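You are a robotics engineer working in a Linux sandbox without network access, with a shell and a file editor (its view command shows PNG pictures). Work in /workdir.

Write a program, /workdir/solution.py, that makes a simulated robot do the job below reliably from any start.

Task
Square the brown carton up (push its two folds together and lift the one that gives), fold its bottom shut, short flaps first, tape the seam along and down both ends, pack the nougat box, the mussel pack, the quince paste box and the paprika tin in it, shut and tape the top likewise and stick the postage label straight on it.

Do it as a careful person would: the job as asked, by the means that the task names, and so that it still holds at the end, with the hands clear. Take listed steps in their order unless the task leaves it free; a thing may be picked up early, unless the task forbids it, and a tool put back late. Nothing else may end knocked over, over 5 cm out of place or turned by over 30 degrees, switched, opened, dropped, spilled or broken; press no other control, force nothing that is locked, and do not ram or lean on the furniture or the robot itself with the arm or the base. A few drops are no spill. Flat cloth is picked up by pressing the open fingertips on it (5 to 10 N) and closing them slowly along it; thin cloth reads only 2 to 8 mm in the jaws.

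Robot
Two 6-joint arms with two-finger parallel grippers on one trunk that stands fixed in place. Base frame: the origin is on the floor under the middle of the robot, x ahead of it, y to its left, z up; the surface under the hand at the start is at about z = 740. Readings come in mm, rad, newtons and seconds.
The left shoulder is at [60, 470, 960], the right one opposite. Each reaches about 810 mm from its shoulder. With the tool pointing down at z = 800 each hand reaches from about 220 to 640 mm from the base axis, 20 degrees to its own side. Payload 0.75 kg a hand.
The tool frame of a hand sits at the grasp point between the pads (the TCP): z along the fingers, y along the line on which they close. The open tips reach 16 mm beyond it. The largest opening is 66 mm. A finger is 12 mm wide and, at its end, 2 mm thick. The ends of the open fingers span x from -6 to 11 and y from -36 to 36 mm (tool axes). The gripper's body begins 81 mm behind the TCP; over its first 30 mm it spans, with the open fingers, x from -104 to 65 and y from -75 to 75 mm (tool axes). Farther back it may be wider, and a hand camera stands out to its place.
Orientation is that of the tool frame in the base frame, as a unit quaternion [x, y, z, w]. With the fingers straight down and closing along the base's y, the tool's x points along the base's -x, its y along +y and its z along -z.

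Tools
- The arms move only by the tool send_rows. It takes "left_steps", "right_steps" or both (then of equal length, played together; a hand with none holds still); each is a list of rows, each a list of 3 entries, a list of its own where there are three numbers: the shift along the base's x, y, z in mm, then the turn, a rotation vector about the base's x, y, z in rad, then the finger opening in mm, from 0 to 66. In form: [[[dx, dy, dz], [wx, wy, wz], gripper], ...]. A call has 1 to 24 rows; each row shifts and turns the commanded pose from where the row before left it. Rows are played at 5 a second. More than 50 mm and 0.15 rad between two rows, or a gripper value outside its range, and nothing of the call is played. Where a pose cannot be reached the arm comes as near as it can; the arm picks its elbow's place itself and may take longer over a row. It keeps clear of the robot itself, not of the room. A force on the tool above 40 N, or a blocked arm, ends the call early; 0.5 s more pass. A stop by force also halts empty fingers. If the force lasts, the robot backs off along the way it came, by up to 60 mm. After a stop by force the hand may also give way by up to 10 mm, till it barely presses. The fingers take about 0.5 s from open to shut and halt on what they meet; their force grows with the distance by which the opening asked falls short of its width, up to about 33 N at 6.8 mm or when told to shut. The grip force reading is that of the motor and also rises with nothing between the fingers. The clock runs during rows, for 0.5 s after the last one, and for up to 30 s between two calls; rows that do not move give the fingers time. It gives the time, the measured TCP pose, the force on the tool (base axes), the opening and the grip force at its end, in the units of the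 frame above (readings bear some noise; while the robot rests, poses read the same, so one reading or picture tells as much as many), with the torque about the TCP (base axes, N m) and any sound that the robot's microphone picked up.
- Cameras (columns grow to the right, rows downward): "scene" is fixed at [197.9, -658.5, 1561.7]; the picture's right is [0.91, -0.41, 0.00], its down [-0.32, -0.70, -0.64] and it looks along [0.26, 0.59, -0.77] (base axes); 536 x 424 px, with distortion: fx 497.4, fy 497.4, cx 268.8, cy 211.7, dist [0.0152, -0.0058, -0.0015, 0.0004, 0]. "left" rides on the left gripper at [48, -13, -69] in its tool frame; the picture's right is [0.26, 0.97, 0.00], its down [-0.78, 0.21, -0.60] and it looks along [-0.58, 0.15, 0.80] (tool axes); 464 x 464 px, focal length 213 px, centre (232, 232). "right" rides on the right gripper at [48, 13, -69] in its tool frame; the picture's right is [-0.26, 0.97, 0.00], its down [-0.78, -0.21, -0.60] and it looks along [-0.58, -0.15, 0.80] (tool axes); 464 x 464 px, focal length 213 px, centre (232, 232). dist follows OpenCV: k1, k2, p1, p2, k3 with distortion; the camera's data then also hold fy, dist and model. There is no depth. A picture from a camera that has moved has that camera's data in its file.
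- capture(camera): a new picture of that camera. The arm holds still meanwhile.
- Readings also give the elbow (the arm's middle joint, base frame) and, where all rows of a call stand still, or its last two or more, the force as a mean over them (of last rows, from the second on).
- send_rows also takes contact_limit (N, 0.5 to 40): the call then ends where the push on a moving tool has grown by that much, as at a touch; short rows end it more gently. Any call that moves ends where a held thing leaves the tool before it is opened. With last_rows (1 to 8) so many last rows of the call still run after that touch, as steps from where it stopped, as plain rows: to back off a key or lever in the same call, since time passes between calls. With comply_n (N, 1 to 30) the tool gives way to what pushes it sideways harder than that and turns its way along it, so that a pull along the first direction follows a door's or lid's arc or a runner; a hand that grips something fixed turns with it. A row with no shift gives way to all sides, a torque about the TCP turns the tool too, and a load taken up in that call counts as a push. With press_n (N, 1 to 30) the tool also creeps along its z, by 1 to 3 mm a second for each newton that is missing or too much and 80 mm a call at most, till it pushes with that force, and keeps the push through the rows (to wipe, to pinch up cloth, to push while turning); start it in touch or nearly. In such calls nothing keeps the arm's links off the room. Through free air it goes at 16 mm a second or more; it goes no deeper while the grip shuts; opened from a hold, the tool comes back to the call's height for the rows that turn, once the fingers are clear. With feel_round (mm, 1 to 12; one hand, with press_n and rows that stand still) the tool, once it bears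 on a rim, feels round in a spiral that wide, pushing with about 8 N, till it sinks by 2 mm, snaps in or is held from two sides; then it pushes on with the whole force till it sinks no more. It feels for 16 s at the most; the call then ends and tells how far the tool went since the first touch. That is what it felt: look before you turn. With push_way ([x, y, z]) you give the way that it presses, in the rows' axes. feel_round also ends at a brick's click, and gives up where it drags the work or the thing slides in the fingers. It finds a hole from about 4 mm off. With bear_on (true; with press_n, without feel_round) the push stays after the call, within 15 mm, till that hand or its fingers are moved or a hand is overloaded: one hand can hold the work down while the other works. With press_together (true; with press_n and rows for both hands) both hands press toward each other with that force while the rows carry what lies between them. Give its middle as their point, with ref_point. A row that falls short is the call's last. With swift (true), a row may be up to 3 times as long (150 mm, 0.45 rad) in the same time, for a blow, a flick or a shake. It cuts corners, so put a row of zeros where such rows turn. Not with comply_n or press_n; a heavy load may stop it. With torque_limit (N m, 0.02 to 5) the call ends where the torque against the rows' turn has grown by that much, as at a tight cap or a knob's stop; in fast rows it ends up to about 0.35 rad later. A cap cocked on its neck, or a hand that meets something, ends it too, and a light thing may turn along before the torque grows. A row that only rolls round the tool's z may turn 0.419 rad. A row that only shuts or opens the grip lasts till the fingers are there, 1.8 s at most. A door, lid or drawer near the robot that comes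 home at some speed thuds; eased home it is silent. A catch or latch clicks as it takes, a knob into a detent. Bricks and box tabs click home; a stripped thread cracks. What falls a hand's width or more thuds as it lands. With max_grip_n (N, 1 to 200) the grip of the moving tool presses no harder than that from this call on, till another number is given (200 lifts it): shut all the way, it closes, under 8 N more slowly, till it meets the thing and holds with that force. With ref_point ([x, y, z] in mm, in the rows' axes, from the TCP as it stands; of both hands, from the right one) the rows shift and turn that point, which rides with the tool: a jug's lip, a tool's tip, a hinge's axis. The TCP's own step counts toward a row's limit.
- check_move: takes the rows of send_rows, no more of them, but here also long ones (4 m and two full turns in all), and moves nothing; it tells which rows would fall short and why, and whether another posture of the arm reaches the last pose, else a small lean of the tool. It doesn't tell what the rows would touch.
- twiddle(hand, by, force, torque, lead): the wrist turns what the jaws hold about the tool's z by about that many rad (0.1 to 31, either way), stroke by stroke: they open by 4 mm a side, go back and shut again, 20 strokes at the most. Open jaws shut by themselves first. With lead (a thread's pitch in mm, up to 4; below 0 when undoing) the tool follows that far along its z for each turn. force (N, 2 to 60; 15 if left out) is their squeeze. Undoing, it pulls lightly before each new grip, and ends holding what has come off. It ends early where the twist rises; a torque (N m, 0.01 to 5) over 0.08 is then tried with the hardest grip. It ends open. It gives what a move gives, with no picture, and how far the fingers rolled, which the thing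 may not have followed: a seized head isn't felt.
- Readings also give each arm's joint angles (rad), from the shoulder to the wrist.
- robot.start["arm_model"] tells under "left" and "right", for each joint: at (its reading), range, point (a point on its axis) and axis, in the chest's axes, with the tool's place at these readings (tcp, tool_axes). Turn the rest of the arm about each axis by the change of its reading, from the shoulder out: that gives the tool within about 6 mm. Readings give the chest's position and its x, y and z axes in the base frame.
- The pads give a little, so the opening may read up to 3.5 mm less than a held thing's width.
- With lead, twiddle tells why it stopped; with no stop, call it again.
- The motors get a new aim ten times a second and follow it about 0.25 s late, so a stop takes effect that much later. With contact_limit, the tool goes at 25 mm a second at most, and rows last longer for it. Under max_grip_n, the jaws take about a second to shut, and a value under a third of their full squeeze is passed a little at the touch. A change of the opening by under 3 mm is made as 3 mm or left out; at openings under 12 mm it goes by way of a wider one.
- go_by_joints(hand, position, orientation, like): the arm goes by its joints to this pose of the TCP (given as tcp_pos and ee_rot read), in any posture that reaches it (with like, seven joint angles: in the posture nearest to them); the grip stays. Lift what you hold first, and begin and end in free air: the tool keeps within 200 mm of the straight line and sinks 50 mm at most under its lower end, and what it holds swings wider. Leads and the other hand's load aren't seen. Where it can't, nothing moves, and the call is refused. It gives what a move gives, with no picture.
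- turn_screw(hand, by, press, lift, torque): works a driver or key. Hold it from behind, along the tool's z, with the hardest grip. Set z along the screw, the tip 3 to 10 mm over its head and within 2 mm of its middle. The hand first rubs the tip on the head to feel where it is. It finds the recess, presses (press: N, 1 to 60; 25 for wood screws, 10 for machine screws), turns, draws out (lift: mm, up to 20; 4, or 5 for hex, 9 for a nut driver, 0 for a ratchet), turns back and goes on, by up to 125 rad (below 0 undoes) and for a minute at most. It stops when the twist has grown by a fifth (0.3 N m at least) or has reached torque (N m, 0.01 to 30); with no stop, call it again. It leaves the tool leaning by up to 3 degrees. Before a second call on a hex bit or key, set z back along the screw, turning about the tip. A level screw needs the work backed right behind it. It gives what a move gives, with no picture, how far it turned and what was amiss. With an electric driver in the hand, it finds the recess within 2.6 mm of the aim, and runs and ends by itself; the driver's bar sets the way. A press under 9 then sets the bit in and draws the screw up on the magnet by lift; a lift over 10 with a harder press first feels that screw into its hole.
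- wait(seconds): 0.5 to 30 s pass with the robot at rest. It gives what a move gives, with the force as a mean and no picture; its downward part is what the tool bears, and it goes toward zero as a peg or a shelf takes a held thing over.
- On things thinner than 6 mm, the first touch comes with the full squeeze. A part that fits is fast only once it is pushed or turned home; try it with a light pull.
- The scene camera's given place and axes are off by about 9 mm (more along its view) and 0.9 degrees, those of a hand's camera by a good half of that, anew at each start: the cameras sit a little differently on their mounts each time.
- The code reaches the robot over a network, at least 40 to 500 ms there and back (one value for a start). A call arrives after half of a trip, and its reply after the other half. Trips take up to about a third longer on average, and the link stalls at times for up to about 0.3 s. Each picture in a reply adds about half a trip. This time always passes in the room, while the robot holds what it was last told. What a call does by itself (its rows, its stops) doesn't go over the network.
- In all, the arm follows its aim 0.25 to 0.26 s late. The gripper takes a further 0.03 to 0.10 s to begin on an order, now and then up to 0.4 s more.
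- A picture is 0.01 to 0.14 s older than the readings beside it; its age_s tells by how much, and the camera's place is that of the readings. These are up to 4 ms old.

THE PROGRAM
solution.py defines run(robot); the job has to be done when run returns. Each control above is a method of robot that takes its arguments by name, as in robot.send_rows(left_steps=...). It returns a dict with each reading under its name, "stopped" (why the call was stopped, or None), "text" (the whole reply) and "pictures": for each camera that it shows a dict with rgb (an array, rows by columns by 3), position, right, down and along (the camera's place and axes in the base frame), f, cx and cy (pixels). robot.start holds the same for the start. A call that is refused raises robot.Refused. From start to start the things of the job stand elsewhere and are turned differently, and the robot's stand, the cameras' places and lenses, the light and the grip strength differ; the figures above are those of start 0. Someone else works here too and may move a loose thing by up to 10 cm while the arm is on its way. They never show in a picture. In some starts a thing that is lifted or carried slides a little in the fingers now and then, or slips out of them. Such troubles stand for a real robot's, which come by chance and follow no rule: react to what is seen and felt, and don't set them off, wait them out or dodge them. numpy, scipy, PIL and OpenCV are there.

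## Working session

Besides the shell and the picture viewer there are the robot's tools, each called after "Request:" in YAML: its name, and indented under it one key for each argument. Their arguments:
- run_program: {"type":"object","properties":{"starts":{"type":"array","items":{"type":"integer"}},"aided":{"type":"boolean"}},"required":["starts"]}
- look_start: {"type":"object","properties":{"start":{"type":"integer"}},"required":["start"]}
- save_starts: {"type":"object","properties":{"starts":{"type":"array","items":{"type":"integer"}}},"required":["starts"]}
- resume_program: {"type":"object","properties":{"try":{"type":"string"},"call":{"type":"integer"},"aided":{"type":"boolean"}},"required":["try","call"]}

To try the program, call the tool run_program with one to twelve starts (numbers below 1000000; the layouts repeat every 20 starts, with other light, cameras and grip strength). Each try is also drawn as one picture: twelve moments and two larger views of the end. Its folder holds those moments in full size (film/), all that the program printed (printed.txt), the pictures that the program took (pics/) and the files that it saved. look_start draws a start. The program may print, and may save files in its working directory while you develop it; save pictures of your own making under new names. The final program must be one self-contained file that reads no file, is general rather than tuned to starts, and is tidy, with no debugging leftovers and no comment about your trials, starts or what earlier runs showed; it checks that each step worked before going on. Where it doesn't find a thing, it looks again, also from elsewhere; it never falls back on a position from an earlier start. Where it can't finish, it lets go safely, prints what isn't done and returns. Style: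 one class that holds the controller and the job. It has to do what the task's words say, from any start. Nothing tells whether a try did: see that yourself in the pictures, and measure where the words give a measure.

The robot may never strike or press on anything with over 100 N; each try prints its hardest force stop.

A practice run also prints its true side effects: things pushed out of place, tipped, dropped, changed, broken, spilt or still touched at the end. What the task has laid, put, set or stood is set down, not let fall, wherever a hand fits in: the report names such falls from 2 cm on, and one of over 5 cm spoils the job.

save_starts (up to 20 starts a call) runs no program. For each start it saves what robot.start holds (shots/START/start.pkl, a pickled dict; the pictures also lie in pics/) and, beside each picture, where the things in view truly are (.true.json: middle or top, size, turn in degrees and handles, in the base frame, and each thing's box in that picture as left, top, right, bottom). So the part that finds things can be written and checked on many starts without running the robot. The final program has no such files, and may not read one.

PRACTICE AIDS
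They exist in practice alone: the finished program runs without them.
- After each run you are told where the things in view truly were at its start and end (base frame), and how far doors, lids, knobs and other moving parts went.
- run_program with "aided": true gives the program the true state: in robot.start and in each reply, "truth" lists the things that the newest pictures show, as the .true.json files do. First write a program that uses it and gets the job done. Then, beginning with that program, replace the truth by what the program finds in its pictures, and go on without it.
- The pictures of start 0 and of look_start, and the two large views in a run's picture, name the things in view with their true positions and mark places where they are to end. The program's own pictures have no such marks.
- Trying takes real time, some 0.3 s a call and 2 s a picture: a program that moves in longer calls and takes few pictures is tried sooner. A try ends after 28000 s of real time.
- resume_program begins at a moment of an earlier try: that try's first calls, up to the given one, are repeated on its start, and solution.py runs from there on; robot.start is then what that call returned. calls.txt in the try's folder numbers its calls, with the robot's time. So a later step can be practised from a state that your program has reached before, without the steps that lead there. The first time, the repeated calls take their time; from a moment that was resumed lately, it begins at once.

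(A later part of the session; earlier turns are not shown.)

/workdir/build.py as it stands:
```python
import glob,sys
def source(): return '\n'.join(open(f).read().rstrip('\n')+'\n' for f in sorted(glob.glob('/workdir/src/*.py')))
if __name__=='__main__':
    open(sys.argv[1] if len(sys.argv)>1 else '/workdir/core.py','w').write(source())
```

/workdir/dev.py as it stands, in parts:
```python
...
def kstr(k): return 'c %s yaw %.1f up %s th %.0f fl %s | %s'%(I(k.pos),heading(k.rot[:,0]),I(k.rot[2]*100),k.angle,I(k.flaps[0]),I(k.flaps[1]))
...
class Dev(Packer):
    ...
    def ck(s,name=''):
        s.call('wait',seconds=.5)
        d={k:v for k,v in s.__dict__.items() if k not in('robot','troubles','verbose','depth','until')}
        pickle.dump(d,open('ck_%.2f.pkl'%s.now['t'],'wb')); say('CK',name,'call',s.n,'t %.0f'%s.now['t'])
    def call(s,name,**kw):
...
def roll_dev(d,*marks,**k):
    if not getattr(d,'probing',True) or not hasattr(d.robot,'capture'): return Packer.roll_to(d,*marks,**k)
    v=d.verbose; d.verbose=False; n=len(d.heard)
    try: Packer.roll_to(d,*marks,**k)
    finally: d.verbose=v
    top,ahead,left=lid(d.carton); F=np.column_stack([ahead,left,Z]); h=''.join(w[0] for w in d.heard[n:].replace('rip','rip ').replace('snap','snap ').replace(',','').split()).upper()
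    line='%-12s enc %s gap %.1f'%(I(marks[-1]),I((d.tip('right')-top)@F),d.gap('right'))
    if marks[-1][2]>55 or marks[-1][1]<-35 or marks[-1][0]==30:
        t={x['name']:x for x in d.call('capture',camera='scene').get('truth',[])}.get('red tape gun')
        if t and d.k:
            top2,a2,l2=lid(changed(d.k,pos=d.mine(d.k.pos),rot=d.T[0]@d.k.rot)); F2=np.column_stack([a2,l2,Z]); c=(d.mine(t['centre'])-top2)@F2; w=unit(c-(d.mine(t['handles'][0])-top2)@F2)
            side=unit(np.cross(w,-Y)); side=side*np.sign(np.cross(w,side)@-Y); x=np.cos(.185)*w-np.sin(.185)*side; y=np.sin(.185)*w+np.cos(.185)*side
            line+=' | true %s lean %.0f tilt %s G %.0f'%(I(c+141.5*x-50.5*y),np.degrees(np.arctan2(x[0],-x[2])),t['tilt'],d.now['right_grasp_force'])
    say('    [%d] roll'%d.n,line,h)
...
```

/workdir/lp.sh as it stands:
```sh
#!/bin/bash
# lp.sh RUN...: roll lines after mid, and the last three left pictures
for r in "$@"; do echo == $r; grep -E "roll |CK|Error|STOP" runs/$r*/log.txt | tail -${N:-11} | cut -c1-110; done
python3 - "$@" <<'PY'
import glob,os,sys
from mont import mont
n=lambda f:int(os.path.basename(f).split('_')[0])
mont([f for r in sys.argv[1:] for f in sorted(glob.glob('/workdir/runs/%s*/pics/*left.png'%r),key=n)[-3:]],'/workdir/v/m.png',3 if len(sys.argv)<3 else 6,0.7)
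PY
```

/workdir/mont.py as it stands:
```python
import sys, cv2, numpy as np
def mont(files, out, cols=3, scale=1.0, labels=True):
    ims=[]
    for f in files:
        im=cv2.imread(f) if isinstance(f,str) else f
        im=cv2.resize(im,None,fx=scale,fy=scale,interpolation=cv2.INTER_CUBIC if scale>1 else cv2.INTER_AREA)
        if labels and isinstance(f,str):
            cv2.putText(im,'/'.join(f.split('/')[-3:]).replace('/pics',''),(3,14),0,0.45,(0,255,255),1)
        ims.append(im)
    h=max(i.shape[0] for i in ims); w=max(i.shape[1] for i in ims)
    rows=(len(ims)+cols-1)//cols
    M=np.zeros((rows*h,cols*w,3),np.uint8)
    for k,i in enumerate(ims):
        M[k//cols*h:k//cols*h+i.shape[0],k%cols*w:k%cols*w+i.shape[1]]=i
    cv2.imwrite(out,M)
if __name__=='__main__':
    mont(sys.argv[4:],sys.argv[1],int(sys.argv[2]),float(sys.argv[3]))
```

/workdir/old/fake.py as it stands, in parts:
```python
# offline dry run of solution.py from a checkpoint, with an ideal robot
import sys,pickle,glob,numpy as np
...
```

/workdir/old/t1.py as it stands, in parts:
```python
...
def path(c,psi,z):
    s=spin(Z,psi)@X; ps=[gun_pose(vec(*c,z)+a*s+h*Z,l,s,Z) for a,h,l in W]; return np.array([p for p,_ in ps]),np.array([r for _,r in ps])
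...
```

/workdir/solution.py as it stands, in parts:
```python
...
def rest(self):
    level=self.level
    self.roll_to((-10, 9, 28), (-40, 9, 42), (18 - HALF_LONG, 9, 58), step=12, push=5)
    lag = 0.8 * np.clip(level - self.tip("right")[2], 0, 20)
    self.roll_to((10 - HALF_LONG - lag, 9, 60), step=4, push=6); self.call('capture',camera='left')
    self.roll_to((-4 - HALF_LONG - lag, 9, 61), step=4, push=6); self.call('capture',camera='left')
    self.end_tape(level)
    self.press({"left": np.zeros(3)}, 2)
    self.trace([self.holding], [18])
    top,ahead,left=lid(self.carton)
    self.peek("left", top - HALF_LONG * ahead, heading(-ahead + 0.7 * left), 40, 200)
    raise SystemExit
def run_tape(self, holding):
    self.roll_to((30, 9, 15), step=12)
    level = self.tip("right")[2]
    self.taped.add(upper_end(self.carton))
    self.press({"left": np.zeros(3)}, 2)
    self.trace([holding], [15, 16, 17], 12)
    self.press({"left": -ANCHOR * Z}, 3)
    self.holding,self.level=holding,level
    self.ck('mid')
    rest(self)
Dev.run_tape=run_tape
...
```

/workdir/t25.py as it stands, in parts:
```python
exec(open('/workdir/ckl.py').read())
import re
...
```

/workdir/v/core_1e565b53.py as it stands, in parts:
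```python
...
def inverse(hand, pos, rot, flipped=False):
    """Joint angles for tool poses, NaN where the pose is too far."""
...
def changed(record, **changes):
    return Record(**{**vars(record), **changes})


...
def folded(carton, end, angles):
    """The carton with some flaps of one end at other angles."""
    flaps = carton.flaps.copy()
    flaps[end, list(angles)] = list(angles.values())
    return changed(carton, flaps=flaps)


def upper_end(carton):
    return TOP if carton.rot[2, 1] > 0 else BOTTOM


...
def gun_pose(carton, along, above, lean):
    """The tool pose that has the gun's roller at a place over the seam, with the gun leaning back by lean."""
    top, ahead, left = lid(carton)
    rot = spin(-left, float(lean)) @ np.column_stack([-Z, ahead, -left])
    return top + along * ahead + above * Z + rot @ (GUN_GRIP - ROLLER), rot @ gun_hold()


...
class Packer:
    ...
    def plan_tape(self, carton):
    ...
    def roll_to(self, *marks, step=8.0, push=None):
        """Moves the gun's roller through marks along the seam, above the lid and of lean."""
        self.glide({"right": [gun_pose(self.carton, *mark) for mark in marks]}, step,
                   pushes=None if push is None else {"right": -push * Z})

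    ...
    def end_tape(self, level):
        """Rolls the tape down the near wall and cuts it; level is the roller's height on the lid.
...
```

```bash
cd /workdir; ./lp.sh 126 127; tail -2 runs/125_start214/calls.txt; sed -n '238,241p' runs/124_start214/calls.txt
```

```text
== 126
    [282] roll 81 9 8       enc 78 0 14 gap 21.9 R
    [284] roll 30 9 15      enc 37 -2 13 gap 21.9 | true 36 7 12 lean 18 tilt 93 G 19 R
CK mid call 288 t 615
    [290] roll -91 9 58     enc -93 -6 -2 gap 23.0 | true -84 7 11 lean 63 tilt 91 G 20 RRR
    [292] roll -110 9 60    enc -113 -5 -2 gap 23.0 | true -105 9 10 lean 65 tilt 91 G 20 
    [295] roll -124 9 61    enc -132 -8 -11 gap 22.4 | true -141 1 -21 lean 55 tilt 91 G 20 SR
    [298] roll -127 22 61   enc -130 -7 8 gap 22.4 | true -140 2 -3 lean 57 tilt 90 G 20 
    [300] roll -127 18 61   enc -130 -5 8 gap 22.4 | true -140 3 -3 lean 57 tilt 91 G 20 
    [302] roll -101 18 61   enc -108 -3 5 gap 22.8 | true -121 5 -8 lean 55 tilt 91 G 20 R
    [304] roll -99 8 61     enc -106 -2 -5 gap 23.2 | true -121 0 -21 lean 54 tilt 92 G 20 
    [305] roll -144 -30 40  enc -146 -5 -40 gap 23.4 
== 127
    [241] roll 81 9 8       enc 80 -0 17 gap 21.6 R
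    [243] roll 30 9 15      enc 34 -2 16 gap 21.6 | true 34 10 12 lean 16 tilt 94 G 33 R
CK mid call 247 t 525
    [249] roll -91 9 58     enc -90 -4 2 gap 22.5 | true -76 10 12 lean 62 tilt 90 G 33 RRRR
    [251] roll -110 9 60    enc -111 -3 1 gap 22.5 | true -98 11 10 lean 63 tilt 90 G 33 R
    [254] roll -124 9 61    enc -132 -7 -11 gap 21.9 | true -129 5 -15 lean 57 tilt 91 G 34 
    [257] roll -127 22 61   enc -130 -6 10 gap 21.9 | true -128 7 4 lean 58 tilt 91 G 33 
    [259] roll -127 15 61   enc -130 -5 3 gap 21.9 | true -130 8 -3 lean 58 tilt 91 G 33 
    [261] roll -101 15 61   enc -116 2 3 gap 22.5 | true -122 7 -9 lean 54 tilt 92 G 33 R
    [263] roll -99 5 61     enc -112 -1 -10 gap 22.8 | true -122 -0 -25 lean 52 tilt 92 G 33 R
    [264] roll -144 -30 40  enc -146 -6 -40 gap 22.5 RS
239 531.0 s send_rows
240 532.3 s wait
238 529.7 s send_rows
239 531.1 s send_rows
240 532.4 s wait
241 536.0 s send_rows
```

View /workdir/v/m.png

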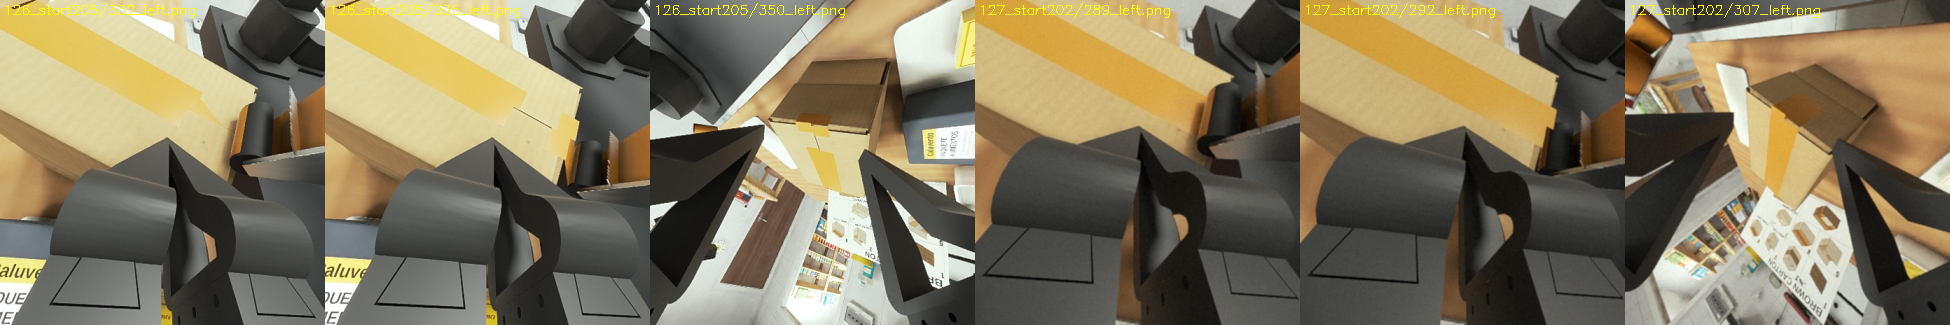

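```bash
cd /workdir; python3 - <<'EOF'
s=open('solution.py').read()
a=s.index("    self.roll_to((-10, 9, 28)"); b=s.index("    self.end_tape(level)")
s=s[:a]+'''    self.roll_to((-10, 9, 28), (-40, 9, 40), (18 - HALF_LONG, 9, 50), step=12, push=5); self.call('capture',camera='left')
    lag = 0.8 * np.clip(level - self.tip("right")[2], 0, 20)
    self.roll_to((8 - HALF_LONG - lag, 9, 52), step=5); self.call('capture',camera='left')
'''+s[b:]
s=s.replace("    self.ck('mid')\n","")
open('solution.py','w').write(s)
EOF
sed -i 's/if marks\[-1\]\[2\]>55 or/if marks[-1][2]>45 or/' dev.py
```

```text
(no output)
```

Request:
resume_program:
  try: "123_start205"
  call: 242
  aided: true

```text
start 205: the program ran to its end; ended at 657 s after 68 calls; force stops 0; side effects: pc gun is still touched; picture: runs/128_start205/film.png
truly, at the start (base frame, mm): brown carton middle [358.0, -229.0, 742.0], turned -94.0 degrees; nougat box middle [448.0, 209.0, 759.0], turned 174.0 degrees; brown carton inside top [316.0, -226.0, 816.0], turned -94.0 degrees; mussel pack middle [452.0, 122.0, 762.0], turned 169.0 degrees; quince paste box middle [315.0, 40.0, 766.0], turned 168.0 degrees; paprika tin middle [331.0, 159.0, 781.0], turned 178.0 degrees; postage label middle [437.0, 8.0, 823.0], turned 172.0 degrees; brown carton back top flap middle [433.0, -379.0, 751.0], turned to 0.0 degrees (shut 90.0, open 0.0); brown carton back wall middle [348.0, -374.0, 751.0], turned to 178.0 degrees (shut 90.0, open 0.0); brown carton front top flap middle [443.0, -235.0, 742.0], turned to 0.0 degrees (shut 90.0, open 0.0); brown carton left top flap middle [441.0, -202.0, 748.0], turned to 0.0 degrees (shut 90.0, open 0.0); brown carton left wall middle [360.0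, -196.0, 748.0], turned to 2.0 degrees (shut 90.0, open 0.0); label feeder middle [433.0, -17.0, 785.0], turned 172.0 degrees; brown carton back bottom flap middle [263.0, -368.0, 751.0], turned to 0.0 degrees (shut 90.0, open 0.0); brown carton front bottom flap middle [273.0, -223.0, 742.0], turned to 0.0 degrees (shut 90.0, open 0.0); brown carton left bottom flap middle [279.0, -191.0, 748.0], turned to 0.0 degrees (shut 90.0, open 0.0)
truly, at the end (base frame, mm): brown carton middle [322.0, -250.0, 861.0], turned -26.0 degrees; nougat box middle [448.0, 209.0, 759.0], turned 174.0 degrees; brown carton inside top [355.0, -183.0, 904.0], turned -26.0 degrees; mussel pack middle [452.0, 122.0, 762.0], turned 169.0 degrees; quince paste box middle [315.0, 40.0, 766.0], turned 168.0 degrees; paprika tin middle [331.0, 159.0, 781.0], turned 178.0 degrees; postage label middle [437.0, 8.0, 823.0], turned 172.0 degrees; red tape gun middle [243.0, -532.0, 1012.0], turned 170.0 degrees; brown carton left bottom flap middle [295.0, -155.0, 906.0], turned to 90.1 degrees (shut 90.0, open 0.0); brown carton left wall middle [262.0, -137.0, 861.0], turned to 87.6 degrees (shut 90.0, open 0.0); brown carton back bottom flap middle [377.0, -152.0, 910.0], turned to 90.1 degrees (shut 90.0, open 0.0); brown carton front bottom flap middle [339.0, -217.0, 909.0], turned to 90.3 degrees (shut 90.0, open 0.0); brown carton back wall middle [394.0, -119.0, 861.0], turned to 92.4 degrees (shut 90.0, open 0.0); brown carton left top flap middle [262.0, -137.0, 780.0], turned to -1.1 degrees (shut 90.0, open 0.0); brown carton right bottom flap middle [421.0, -214.0, 906.0], turned to 90.0 degrees (shut 90.0, open 0.0); brown carton back top flap middle [393.0, -120.0, 776.0], turned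 to 0.4 degrees (shut 90.0, open 0.0)
truly, parts that move: brown carton back top flap turns from 90 (shut) to 0 (open) degrees: 0 at the start, -0.5 to 0.9 on the way, 0.4 at the end; brown carton back wall turns from 90 (shut) to 0 (open) degrees: 178 at the start, 92.4 to 178 on the way, 92.4 at the end; brown carton front top flap turns from 90 (shut) to 0 (open) degrees: 0 at the start, 0 to 1.9 on the way, 0.9 at the end; brown carton left top flap turns from 90 (shut) to 0 (open) degrees: 0 at the start, -1.2 to 0 on the way, -1.1 at the end; brown carton left wall turns from 90 (shut) to 0 (open) degrees: 2 at the start, 2 to 87.6 on the way, 87.6 at the end; brown carton back bottom flap turns from 90 (shut) to 0 (open) degrees: 0 at the start, -1.4 to 90.1 on the way, 90.1 at the end; brown carton front bottom flap turns from 90 (shut) to 0 (open) degrees: 0 at the start, 0 to 90.4 on the way, 90.3 at the end; brown carton left bottom flap turns from 90 (shut) to 0 (open) degrees: 0 at the start, 0 to 92.2 on the way, 90.1 at the end
```

Request:
resume_program:
  try: "123_start214"
  call: 192
  aided: true

```text
start 214: the program ran to its end; ended at 626 s after 98 calls; force stops 0; side effects: pc gun is still touched; picture: runs/129_start214/film.png
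truly, at the start (base frame, mm): brown carton middle [390.0, -66.0, 742.0], turned -104.0 degrees; nougat box middle [501.0, 395.0, 759.0], turned 174.0 degrees; brown carton inside top [349.0, -56.0, 816.0], turned -104.0 degrees; mussel pack middle [504.0, 309.0, 762.0], turned 169.0 degrees; quince paste box middle [366.0, 227.0, 766.0], turned 168.0 degrees; paprika tin middle [383.0, 346.0, 781.0], turned 178.0 degrees; postage label middle [488.0, 195.0, 823.0], turned 172.0 degrees; parcel board middle [449.0, 276.0, 744.0], turned 172.0 degrees; brown carton left bottom flap middle [320.0, -14.0, 748.0], turned to 0.0 degrees (shut 90.0, open 0.0); brown carton front bottom flap middle [308.0, -45.0, 742.0], turned to 0.0 degrees (shut 90.0, open 0.0); brown carton left wall middle [398.0, -34.0, 748.0], turned to 2.0 degrees (shut 90.0, open 0.0); label feeder middle [484.0, 169.0, 785.0], turned 172.0 degrees; brown carton back bottom flap middle [272.0, -186.0, 751.0], turned to 0.0 degrees (shut 90.0, open 0.0); brown carton back wall middle [355.0, -206.0, 751.0], turned to 178.0 degrees (shut 90.0, open 0.0); brown carton left top flap middle [477.0, -54.0, 748.0], turned to 0.0 degrees (shut 90.0, open 0.0); brown carton front top flap middle [473.0, -87.0, 742.0], turned to 0.0 degrees (shut 90.0, open 0.0)
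truly, at the end (base frame, mm): brown carton middle [336.0, -240.0, 861.0], turned -16.0 degrees; nougat box middle [501.0, 395.0, 759.0], turned 174.0 degrees; brown carton inside top [356.0, -169.0, 904.0], turned -16.0 degrees; mussel pack middle [504.0, 309.0, 762.0], turned 169.0 degrees; quince paste box middle [366.0, 227.0, 766.0], turned 168.0 degrees; paprika tin middle [383.0, 346.0, 781.0], turned 178.0 degrees; postage label middle [488.0, 195.0, 823.0], turned 172.0 degrees; red tape gun middle [241.0, -531.0, 1011.0], turned 169.0 degrees; brown carton left bottom flap middle [291.0, -152.0, 906.0], turned to 90.3 degrees (shut 90.0, open 0.0); brown carton left wall middle [256.0, -141.0, 861.0], turned to 87.5 degrees (shut 90.0, open 0.0); brown carton back bottom flap middle [372.0, -134.0, 910.0], turned to 90.1 degrees (shut 90.0, open 0.0); brown carton front bottom flap middle [346.0, -205.0, 909.0], turned to 90.3 degrees (shut 90.0, open 0.0); brown carton back wall middle [382.0, -99.0, 861.0], turned to 92.5 degrees (shut 90.0, open 0.0); brown carton left top flap middle [256.0, -141.0, 780.0], turned to -0.5 degrees (shut 90.0, open 0.0); brown carton right bottom flap middle [427.0, -187.0, 906.0], turned to 90.1 degrees (shut 90.0, open 0.0); brown carton back top flap middle [382.0, -99.0, 776.0], turned to 0.3 degrees (shut 90.0, open 0.0)
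truly, parts that move: brown carton left bottom flap turns from 90 (shut) to 0 (open) degrees: 0 at the start, 0 to 92 on the way, 90.3 at the end; brown carton front bottom flap turns from 90 (shut) to 0 (open) degrees: 0 at the start, 0 to 90.4 on the way, 90.3 at the end; brown carton left wall turns from 90 (shut) to 0 (open) degrees: 2 at the start, 2 to 87.5 on the way, 87.5 at the end; brown carton back bottom flap turns from 90 (shut) to 0 (open) degrees: 0 at the start, -1.4 to 90.4 on the way, 90.1 at the end; brown carton back wall turns from 90 (shut) to 0 (open) degrees: 178 at the start, 92.5 to 178 on the way, 92.5 at the end; brown carton left top flap turns from 90 (shut) to 0 (open) degrees: 0 at the start, -0.5 to 0 on the way, -0.5 at the end; brown carton front top flap turns from 90 (shut) to 0 (open) degrees: 0 at the start, -0.5 to 1.3 on the way, 1.1 at the end; brown carton right bottom flap turns from 90 (shut) to 0 (open) degrees: 87.5 at the start, 87.5 to 91 on the way, 90.1 at the end
```

```bash
cd /workdir; N=10 ./lp.sh 128 129
```

```text
== 128
    [283] roll 82 24 6      enc 80 -3 18 gap 22.0 
    [284] roll 81 9 8       enc 78 1 14 gap 22.0 
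    [286] roll 30 9 15      enc 36 -1 14 gap 21.9 | true 35 6 12 lean 17 tilt 94 G 20 R
    [291] roll -91 9 50     enc -93 -5 -0 gap 23.4 | true -80 7 11 lean 56 tilt 91 G 20 RR
    [294] roll -112 9 52    enc -115 -6 -1 gap 23.2 | true -100 9 12 lean 58 tilt 91 G 20 
    [297] roll -127 22 61   enc -130 -5 12 gap 22.2 | true -136 5 1 lean 57 tilt 91 G 20 
    [299] roll -127 13 61   enc -130 -5 4 gap 22.2 | true -136 7 -6 lean 58 tilt 91 G 20 
    [301] roll -101 13 61   enc -111 1 4 gap 22.6 | true -122 3 -9 lean 56 tilt 92 G 20 SR
    [303] roll -99 3 61     enc -107 -2 -10 gap 23.4 | true -121 0 -27 lean 54 tilt 92 G 20 
    [304] roll -144 -30 40  enc -145 -5 -41 gap 23.6 R
== 129
    [263] roll 82 24 6      enc 78 -3 18 gap 22.1 
    [264] roll 81 9 8       enc 77 0 15 gap 22.1 R
    [266] roll 30 9 15      enc 31 -1 14 gap 21.8 | true 31 7 12 lean 16 tilt 94 G 21 RR
    [271] roll -91 9 50     enc -93 -5 -2 gap 23.3 | true -79 8 11 lean 55 tilt 91 G 21 RRR
    [274] roll -114 9 52    enc -118 -5 -3 gap 23.3 | true -103 8 10 lean 57 tilt 90 G 21 R
    [277] roll -127 22 61   enc -132 -7 7 gap 22.5 | true -138 4 -2 lean 55 tilt 91 G 21 
    [279] roll -127 21 61   enc -132 -5 9 gap 22.5 | true -137 5 0 lean 56 tilt 91 G 21 
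    [281] roll -101 21 61   enc -110 -3 6 gap 23.1 | true -122 0 -9 lean 53 tilt 91 G 21 R
    [283] roll -99 11 61    enc -109 -2 -3 gap 23.1 | true -122 -4 -18 lean 53 tilt 92 G 20 
    [284] roll -144 -30 40  enc -149 -6 -43 gap 23.3 
```

View /workdir/v/m.png

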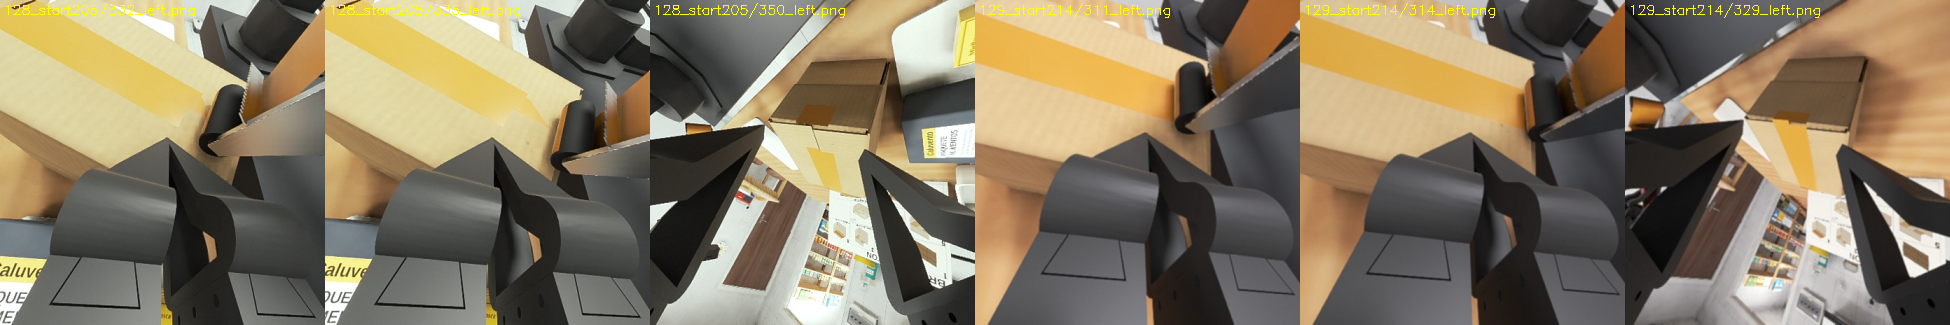

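```bash
cd /workdir; python3 - <<'EOF'
import cv2,glob,os
from mont import mont
n=lambda f:int(os.path.basename(f).split('_')[0])
L=lambda r:sorted(glob.glob('/workdir/runs/%s*/pics/*left.png'%r),key=n)
fs=L('124')[-6:-1]+L('128')[-3:-1]+L('126')[-3:-2]+L('129')[-3:-1]+L('127')[-3:-2]
out=[]
for f in fs:
    im=cv2.resize(cv2.imread(f)[50:270,200:420],None,fx=2.1,fy=2.1,interpolation=cv2.INTER_CUBIC); cv2.putText(im,f[14:26]+' '+str(n(f)),(3,14),0,0.5,(0,0,255),1); out.append(im)
mont(out,'/workdir/v/m.png',4,1)
EOF
sed -n '/^def gun_boxes/,/^def /p' src/1*.py; grep -E "^    \[2(8[6-9]|9[0-9])" runs/128*/log.txt | cut -c1-150
```

```text
def gun_boxes(pos, rot):
    """The tape gun's roll, handle and head; its x points from the handle to the roller."""
    parts = {"gun roll": ((35, 9, 0), (108, 108, 58), 54), "gun handle": ((-87, -18, -3), (134, 24, 34), 0),
             "gun head": ((112, -30, 0), (84, 66, 58), 20)}
    return {name: box(pos + rot @ vec(*at), size, rot, corner) for name, (at, size, corner) in parts.items()}


def fill(b, radius):
    [286] roll 30 9 15      enc 36 -1 14 gap 21.9 | true 35 6 12 lean 17 tilt 94 G 20 R
    [291] roll -91 9 50     enc -93 -5 -0 gap 23.4 | true -80 7 11 lean 56 tilt 91 G 20 RR
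    [294] roll -112 9 52    enc -115 -6 -1 gap 23.2 | true -100 9 12 lean 58 tilt 91 G 20 
    [297] roll -127 22 61   enc -130 -5 12 gap 22.2 | true -136 5 1 lean 57 tilt 91 G 20 
    [299] roll -127 13 61   enc -130 -5 4 gap 22.2 | true -136 7 -6 lean 58 tilt 91 G 20 
```

View /workdir/v/m.png

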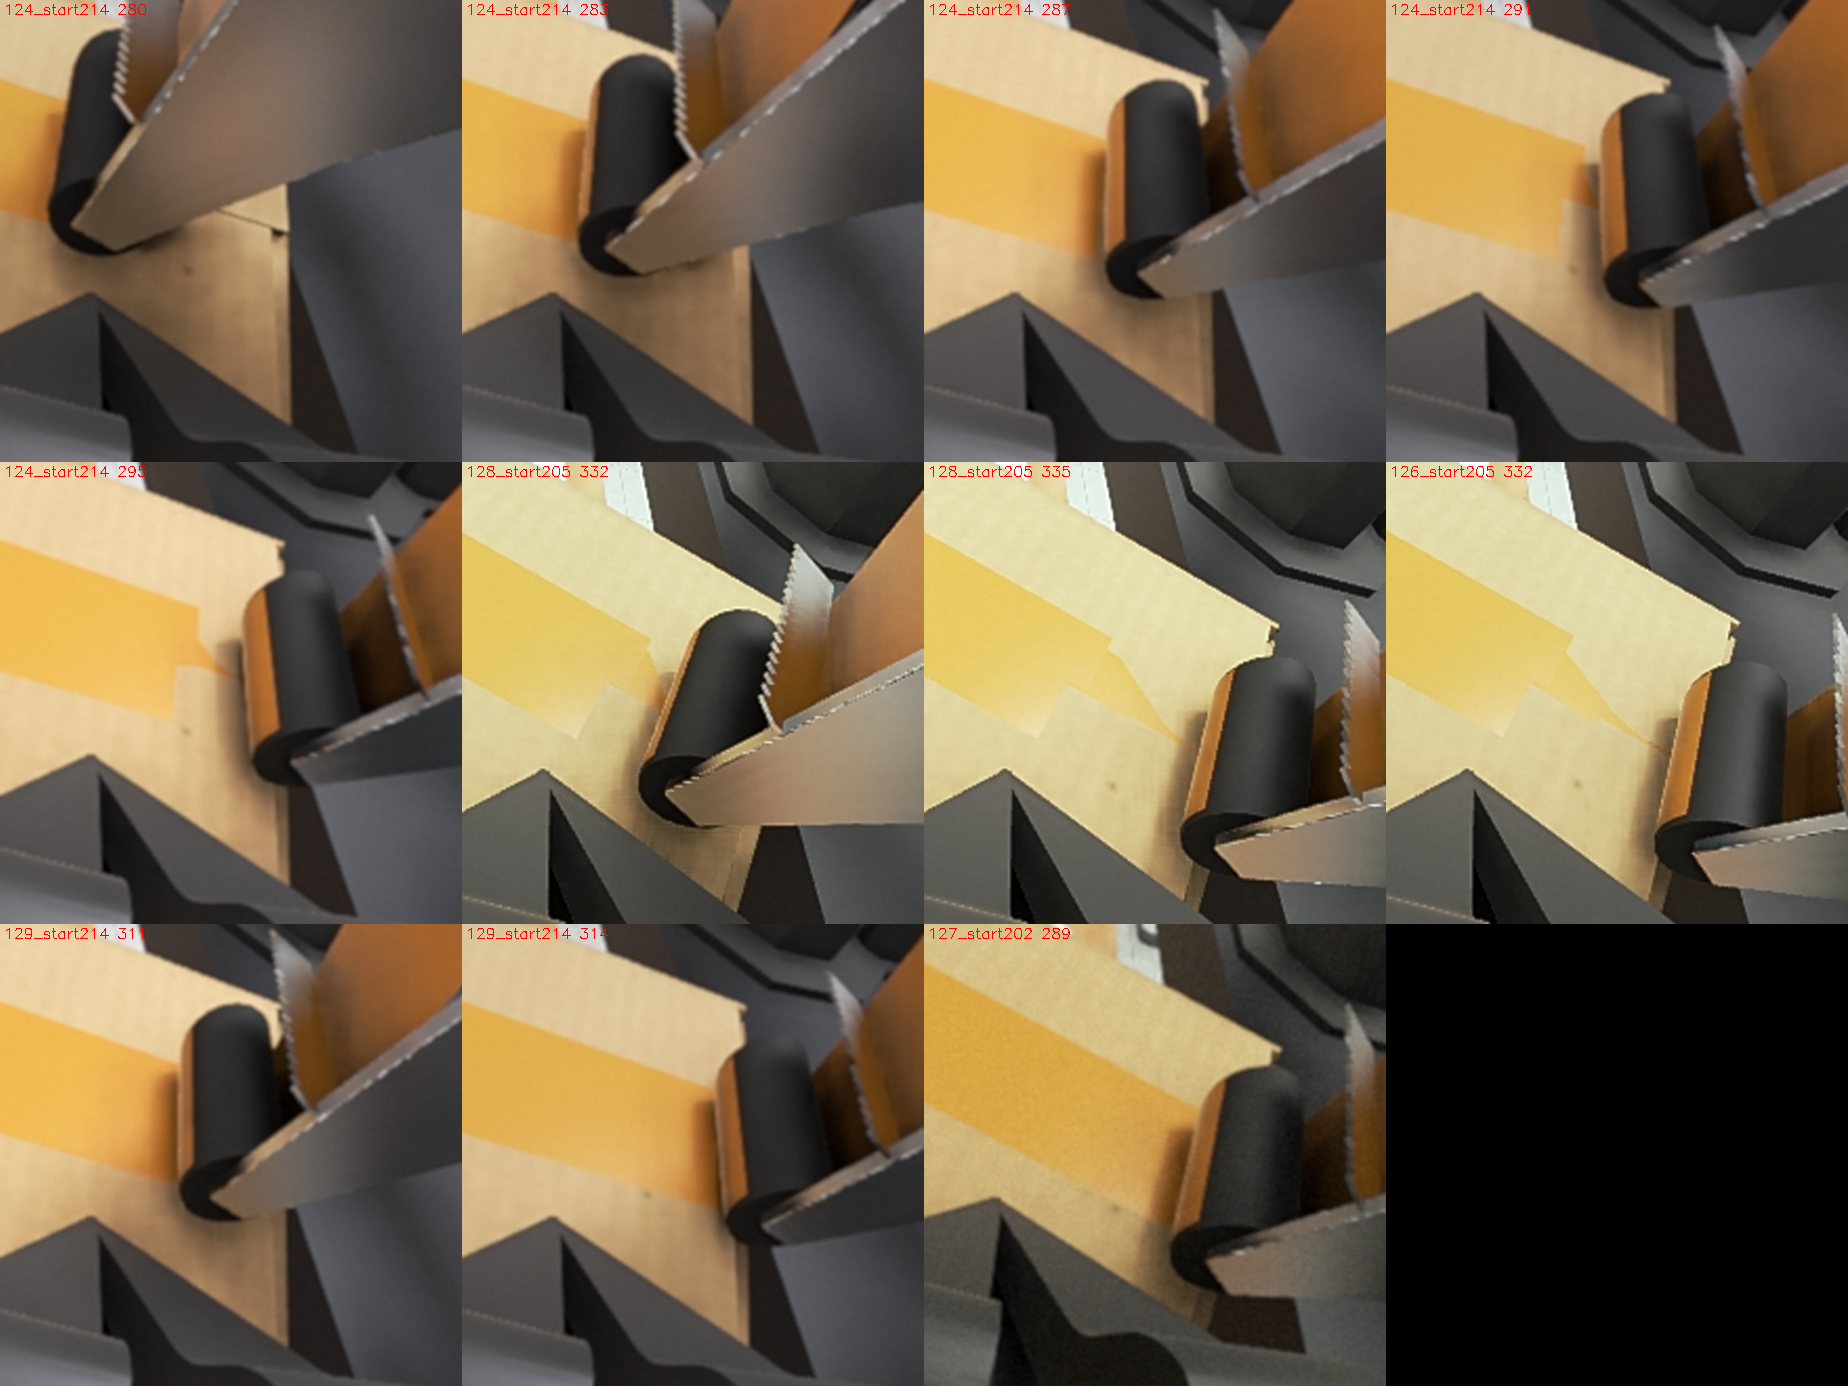

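```bash
cd /workdir; sed -i 's/(18 - HALF_LONG, 9, 50), step=12, push=5)/(18 - HALF_LONG, 9, 50), step=12, push=9)/; s/np.clip(level - self.tip("right")\[2\], 0, 20)/np.clip(level - self.tip("right")[2], 0, 30)/' solution.py; export OMP_NUM_THREADS=1 OPENBLAS_NUM_THREADS=1; cat ckl.py; cat > /tmp/t.py <<'EOF'
exec(open('/workdir/ckl.py').read())
for r in ('123_start205','123_start214','114_start175','114_start179'):
  for which in (0,-1):
    if which and r.startswith('123'): continue
    d=ck(r,'seal',which); k=changed(folded(d.carton,upper_end(d.carton),dict.fromkeys(range(4),90)),angle=90.)
    print(r,kstr(k)[:30]); s=d.plan_tape(k); fl=s.q[0][4]<0
    for lean in (0,15,25,35,45,55,61):
        q=np.array([inverse('right',*gun_pose(k,a,12,lean),fl) for a in (90,30,-10,-40,-70,-108,-127)])-d.offset['right']
        print('  lean',lean,'q5',q[:,4],'q4',q[:,3],'elbow',q[:,2].max().round(2))
EOF
python3 /tmp/t.py 2>&1 | head -60
```

```text
exec(open('/workdir/dev.py').read())
_log=sys.stdout
class Fake:
    class Refused(Exception): pass
    def __init__(s): s.start=pickle.load(open('/workdir/shots/0/start.pkl','rb'))
def ck(run,name,which=0):
    L=[l for l in open(glob.glob('/workdir/runs/%s*/log.txt'%run)[0]) if l.startswith('CK '+name)][which]; t=float(L.split()[-1])
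    f=min(glob.glob('/workdir/runs/%s*/ck_*.pkl'%run),key=lambda f:abs(float(f.split('ck_')[1][:-4])-t))
    d=Dev(Fake()); d.__dict__.update(pickle.load(open(f,'rb'))); return d
123_start205 c 352 -192 862 yaw -24.4 up -0
  lean 0 q5 [1.05 0.97 0.91 0.87 0.83 0.79 0.77] q4 [0.62 0.57 0.51 0.46 0.39 0.27 0.2 ] elbow 1.95
  lean 15 q5 [0.77 0.72 0.7  0.7  0.72 0.75 0.78] q4 [ 0.39  0.22  0.07 -0.05 -0.18 -0.34 -0.41] elbow 1.98
  lean 25 q5 [0.59 0.6  0.65 0.7  0.76 0.84 0.89] q4 [ 0.1  -0.18 -0.37 -0.49 -0.6  -0.7  -0.74] elbow 2.03
  lean 35 q5 [0.47 0.6  0.7  0.79 0.87 0.98 1.02] q4 [-0.39 -0.68 -0.81 -0.88 -0.92 -0.96 -0.97] elbow 2.1
  lean 45 q5 [0.5  0.7  0.84 0.93 1.01 1.11 1.16] q4 [-1.   -1.1  -1.13 -1.14 -1.14 -1.14 -1.13] elbow 2.19
  lean 55 q5 [0.65 0.86 0.99 1.07 1.15 1.24 1.28] q4 [-1.44 -1.38 -1.35 -1.32 -1.29 -1.26 -1.25] elbow 2.3
  lean 61 q5 [0.77 0.96 1.08 1.16 1.23 1.31 1.34] q4 [-1.61 -1.5  -1.44 -1.4  -1.36 -1.32 -1.3 ] elbow 2.35
123_start214 c 356 -170 863 yaw -14.8 up 0 
  lean 0 q5 [1.17 1.08 1.02 0.98 0.94 0.88 0.86] q4 [0.69 0.66 0.63 0.6  0.56 0.48 0.43] elbow 1.91
  lean 15 q5 [0.87 0.8  0.76 0.74 0.73 0.73 0.74] q4 [ 0.54  0.43  0.33  0.23  0.12 -0.05 -0.13] elbow 1.99
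  lean 25 q5 [0.65 0.62 0.62 0.64 0.67 0.74 0.78] q4 [ 0.36  0.15 -0.04 -0.19 -0.33 -0.49 -0.55] elbow 2.04
  lean 35 q5 [0.45 0.5  0.57 0.65 0.73 0.85 0.9 ] q4 [ 0.02 -0.34 -0.55 -0.68 -0.77 -0.85 -0.88] elbow 2.12
  lean 45 q5 [0.34 0.52 0.66 0.77 0.87 0.99 1.04] q4 [-0.69 -0.95 -1.03 -1.07 -1.09 -1.1  -1.1 ] elbow 2.21
  lean 55 q5 [0.44 0.67 0.82 0.93 1.02 1.13 1.18] q4 [-1.44 -1.39 -1.35 -1.33 -1.3  -1.27 -1.25] elbow 2.31
  lean 61 q5 [0.57 0.79 0.93 1.03 1.11 1.21 1.25] q4 [-1.7  -1.56 -1.48 -1.44 -1.39 -1.34 -1.32] elbow 2.37
114_start175 c 420 -188 864 yaw -30.0 up -0
  lean 0 q5 [1.09 0.99 0.93 0.89 0.85 0.81 0.8 ] q4 [0.62 0.57 0.53 0.48 0.42 0.33 0.27] elbow 1.77
  lean 15 q5 [0.81 0.75 0.73 0.72 0.73 0.75 0.77] q4 [ 0.38  0.24  0.12  0.02 -0.09 -0.22 -0.29] elbow 1.81
  lean 25 q5 [0.62 0.62 0.65 0.69 0.73 0.8  0.84] q4 [ 0.11 -0.12 -0.28 -0.39 -0.49 -0.59 -0.63] elbow 1.86
  lean 35 q5 [0.49 0.58 0.67 0.74 0.81 0.9  0.95] q4 [-0.34 -0.59 -0.71 -0.78 -0.83 -0.88 -0.9 ] elbow 1.93
  lean 45 q5 [0.49 0.65 0.77 0.85 0.93 1.03 1.07] q4 [-0.93 -1.04 -1.07 -1.09 -1.09 -1.09 -1.09] elbow 2.02
  lean 55 q5 [0.61 0.79 0.91 0.99 1.06 1.15 1.19] q4 [-1.41 -1.36 -1.33 -1.3  -1.28 -1.25 -1.23] elbow 2.12
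  lean 61 q5 [0.72 0.89 1.   1.07 1.14 1.23 1.26] q4 [-1.6  -1.5  -1.44 -1.4  -1.36 -1.32 -1.3 ] elbow 2.17
114_start175 c 420 -111 792 yaw 153.0 up -0
  lean 0 q5 [0.88 0.77 0.71 0.67 0.63 0.59 0.57] q4 [0.63 0.59 0.54 0.49 0.42 0.32 0.25] elbow 1.78
  lean 15 q5 [0.59 0.53 0.51 0.51 0.52 0.55 0.57] q4 [ 0.35  0.18  0.03 -0.09 -0.22 -0.36 -0.42] elbow 1.81
  lean 25 q5 [0.42 0.44 0.48 0.52 0.57 0.64 0.68] q4 [-0.04 -0.32 -0.49 -0.6  -0.68 -0.75 -0.78] elbow 1.84
  lean 35 q5 [0.36 0.47 0.55 0.62 0.69 0.77 0.82] q4 [-0.71 -0.9  -0.97 -1.   -1.02 -1.02 -1.02] elbow 1.89
  lean 45 q5 [0.45 0.6  0.7  0.77 0.84 0.92 0.96] q4 [-1.33 -1.31 -1.29 -1.26 -1.24 -1.21 -1.19] elbow 1.95
  lean 55 q5 [0.64 0.78 0.87 0.93 0.99 1.07 1.1 ] q4 [-1.67 -1.55 -1.48 -1.43 -1.39 -1.34 -1.31] elbow 2.02
  lean 61 q5 [0.76 0.89 0.97 1.02 1.08 1.15 1.18] q4 [-1.79 -1.65 -1.56 -1.51 -1.46 -1.4  -1.37] elbow 2.05
114_start179 c 353 -194 860 yaw -17.5 up -0
  lean 0 q5 [1.14 1.05 1.   0.96 0.91 0.86 0.84] q4 [0.69 0.67 0.63 0.6  0.55 0.46 0.41] elbow 1.97
  lean 15 q5 [0.84 0.78 0.74 0.72 0.71 0.73 0.74] q4 [ 0.54  0.42  0.31  0.2   0.07 -0.1  -0.19] elbow 2.03
  lean 25 q5 [0.63 0.6  0.61 0.64 0.68 0.76 0.81] q4 [ 0.35  0.11 -0.09 -0.24 -0.39 -0.55 -0.61] elbow 2.08
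  lean 35 q5 [0.43 0.5  0.59 0.68 0.77 0.89 0.94] q4 [-0.02 -0.41 -0.61 -0.73 -0.82 -0.89 -0.91] elbow 2.16
  lean 45 q5 [0.35 0.55 0.7  0.81 0.92 1.04 1.09] q4 [-0.75 -0.99 -1.06 -1.09 -1.11 -1.11 -1.11] elbow 2.25
  lean 55 q5 [0.47 0.72 0.88 0.98 1.07 1.18 1.22] q4 [-1.45 -1.39 -1.35 -1.32 -1.29 -1.26 -1.24] elbow 2.35
  lean 61 q5 [0.61 0.84 0.98 1.08 1.16 1.25 1.3 ] q4 [-1.69 -1.54 -1.47 -1.42 -1.37 -1.32 -1.3 ] elbow 2.42
114_start179 c 369 -224 788 yaw 158.5 up 0 
  lean 0 q5 [0.98 0.89 0.83 0.78 0.73 0.66 0.63] q4 [0.78 0.78 0.75 0.73 0.68 0.6  0.54] elbow 2.2
  lean 15 q5 [0.66 0.57 0.52 0.49 0.48 0.49 0.51] q4 [ 0.69  0.58  0.45  0.3   0.13 -0.13 -0.26] elbow 2.27
  lean 25 q5 [0.42 0.36 0.36 0.4  0.46 0.57 0.62] q4 [ 0.56  0.22 -0.1  -0.35 -0.55 -0.73 -0.79] elbow 2.31
  lean 35 q5 [0.18 0.27 0.4  0.51 0.62 0.75 0.82] q4 [ 0.03 -0.69 -0.92 -1.01 -1.05 -1.08 -1.09] elbow 2.38
  lean 45 q5 [0.22 0.45 0.61 0.73 0.83 0.95 1.  ] q4 [-1.55 -1.44 -1.38 -1.35 -1.31 -1.26 -1.24] elbow 2.45
  lean 55 q5 [0.51 0.72 0.85 0.95 1.03 1.12 1.16] q4 [-1.98 -1.72 -1.59 -1.51 -1.44 -1.36 -1.33] elbow 2.53
  lean 61 q5 [0.71 0.88 0.99 1.07 1.14 1.21 1.25] q4 [-2.07 -1.8  -1.65 -1.56 -1.48 -1.4  -1.36] elbow 2.57
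```

Request:
resume_program:
  try: "123_start205"
  call: 242
  aided: true

```text
start 205: the program ran to its end; ended at 654 s after 66 calls; force stops 0; side effects: pc gun is still touched; picture: runs/130_start205/film.png
truly, at the start (base frame, mm): brown carton middle [358.0, -229.0, 742.0], turned -94.0 degrees; nougat box middle [448.0, 209.0, 759.0], turned 174.0 degrees; brown carton inside top [316.0, -226.0, 816.0], turned -94.0 degrees; mussel pack middle [452.0, 122.0, 762.0], turned 169.0 degrees; quince paste box middle [315.0, 40.0, 766.0], turned 168.0 degrees; paprika tin middle [331.0, 159.0, 781.0], turned 178.0 degrees; postage label middle [437.0, 8.0, 823.0], turned 172.0 degrees; brown carton back top flap middle [433.0, -379.0, 751.0], turned to 0.0 degrees (shut 90.0, open 0.0); brown carton back wall middle [348.0, -374.0, 751.0], turned to 178.0 degrees (shut 90.0, open 0.0); brown carton front top flap middle [443.0, -235.0, 742.0], turned to 0.0 degrees (shut 90.0, open 0.0); brown carton left top flap middle [441.0, -202.0, 748.0], turned to 0.0 degrees (shut 90.0, open 0.0); brown carton left wall middle [360.0, -196.0, 748.0], turned to 2.0 degrees (shut 90.0, open 0.0); label feeder middle [433.0, -17.0, 785.0], turned 172.0 degrees; brown carton back bottom flap middle [263.0, -368.0, 751.0], turned to 0.0 degrees (shut 90.0, open 0.0); brown carton front bottom flap middle [273.0, -223.0, 742.0], turned to 0.0 degrees (shut 90.0, open 0.0); brown carton left bottom flap middle [279.0, -191.0, 748.0], turned to 0.0 degrees (shut 90.0, open 0.0)
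truly, at the end (base frame, mm): brown carton middle [321.0, -251.0, 861.0], turned -26.0 degrees; nougat box middle [448.0, 209.0, 759.0], turned 174.0 degrees; brown carton inside top [354.0, -185.0, 904.0], turned -26.0 degrees; mussel pack middle [452.0, 122.0, 762.0], turned 169.0 degrees; quince paste box middle [315.0, 40.0, 766.0], turned 168.0 degrees; paprika tin middle [331.0, 159.0, 781.0], turned 178.0 degrees; postage label middle [437.0, 8.0, 823.0], turned 172.0 degrees; red tape gun middle [244.0, -532.0, 1011.0], turned 170.0 degrees; brown carton left bottom flap middle [293.0, -156.0, 906.0], turned to 90.1 degrees (shut 90.0, open 0.0); brown carton left wall middle [261.0, -138.0, 861.0], turned to 87.6 degrees (shut 90.0, open 0.0); brown carton back bottom flap middle [376.0, -154.0, 910.0], turned to 90.0 degrees (shut 90.0, open 0.0); brown carton front bottom flap middle [337.0, -218.0, 909.0], turned to 90.3 degrees (shut 90.0, open 0.0); brown carton back wall middle [392.0, -121.0, 861.0], turned to 92.4 degrees (shut 90.0, open 0.0); brown carton left top flap middle [260.0, -138.0, 780.0], turned to -1.2 degrees (shut 90.0, open 0.0); brown carton right bottom flap middle [420.0, -216.0, 906.0], turned to 90.0 degrees (shut 90.0, open 0.0); brown carton back top flap middle [392.0, -121.0, 776.0], turned to 0.3 degrees (shut 90.0, open 0.0)
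truly, parts that move: brown carton back top flap turns from 90 (shut) to 0 (open) degrees: 0 at the start, 0 to 0.9 on the way, 0.3 at the end; brown carton back wall turns from 90 (shut) to 0 (open) degrees: 178 at the start, 92.4 to 178 on the way, 92.4 at the end; brown carton front top flap turns from 90 (shut) to 0 (open) degrees: 0 at the start, 0 to 1.6 on the way, 1.3 at the end; brown carton left top flap turns from 90 (shut) to 0 (open) degrees: 0 at the start, -1.2 to 0 on the way, -1.2 at the end; brown carton left wall turns from 90 (shut) to 0 (open) degrees: 2 at the start, 2 to 87.6 on the way, 87.6 at the end; brown carton back bottom flap turns from 90 (shut) to 0 (open) degrees: 0 at the start, -1.4 to 90 on the way, 90 at the end; brown carton front bottom flap turns from 90 (shut) to 0 (open) degrees: 0 at the start, 0 to 90.4 on the way, 90.3 at the end; brown carton left bottom flap turns from 90 (shut) to 0 (open) degrees: 0 at the start, 0 to 92.2 on the way, 90.1 at the end
```

```bash
cd /workdir; N=9 ./lp.sh 130
```

```text
== 130
    [282] roll 81 9 8       enc 79 0 13 gap 21.9 R
    [284] roll 30 9 15      enc 36 -1 13 gap 21.9 | true 33 7 12 lean 17 tilt 93 G 20 R
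    [289] roll -91 9 50     enc -92 -5 -1 gap 23.4 | true -79 8 11 lean 57 tilt 90 G 20 RRR
    [292] roll -112 9 52    enc -115 -4 -2 gap 23.4 | true -102 8 11 lean 58 tilt 91 G 20 R
    [295] roll -127 22 61   enc -130 -5 12 gap 22.6 | true -141 4 -2 lean 56 tilt 91 G 20 
    [297] roll -127 16 61   enc -130 -5 6 gap 22.6 | true -140 4 -8 lean 56 tilt 91 G 20 
    [299] roll -101 16 61   enc -110 -2 5 gap 22.6 | true -121 1 -9 lean 55 tilt 92 G 20 R
    [301] roll -99 6 61     enc -107 -3 -7 gap 23.4 | true -122 -3 -26 lean 53 tilt 92 G 20 
    [302] roll -144 -30 40  enc -146 -5 -40 gap 23.6 
```

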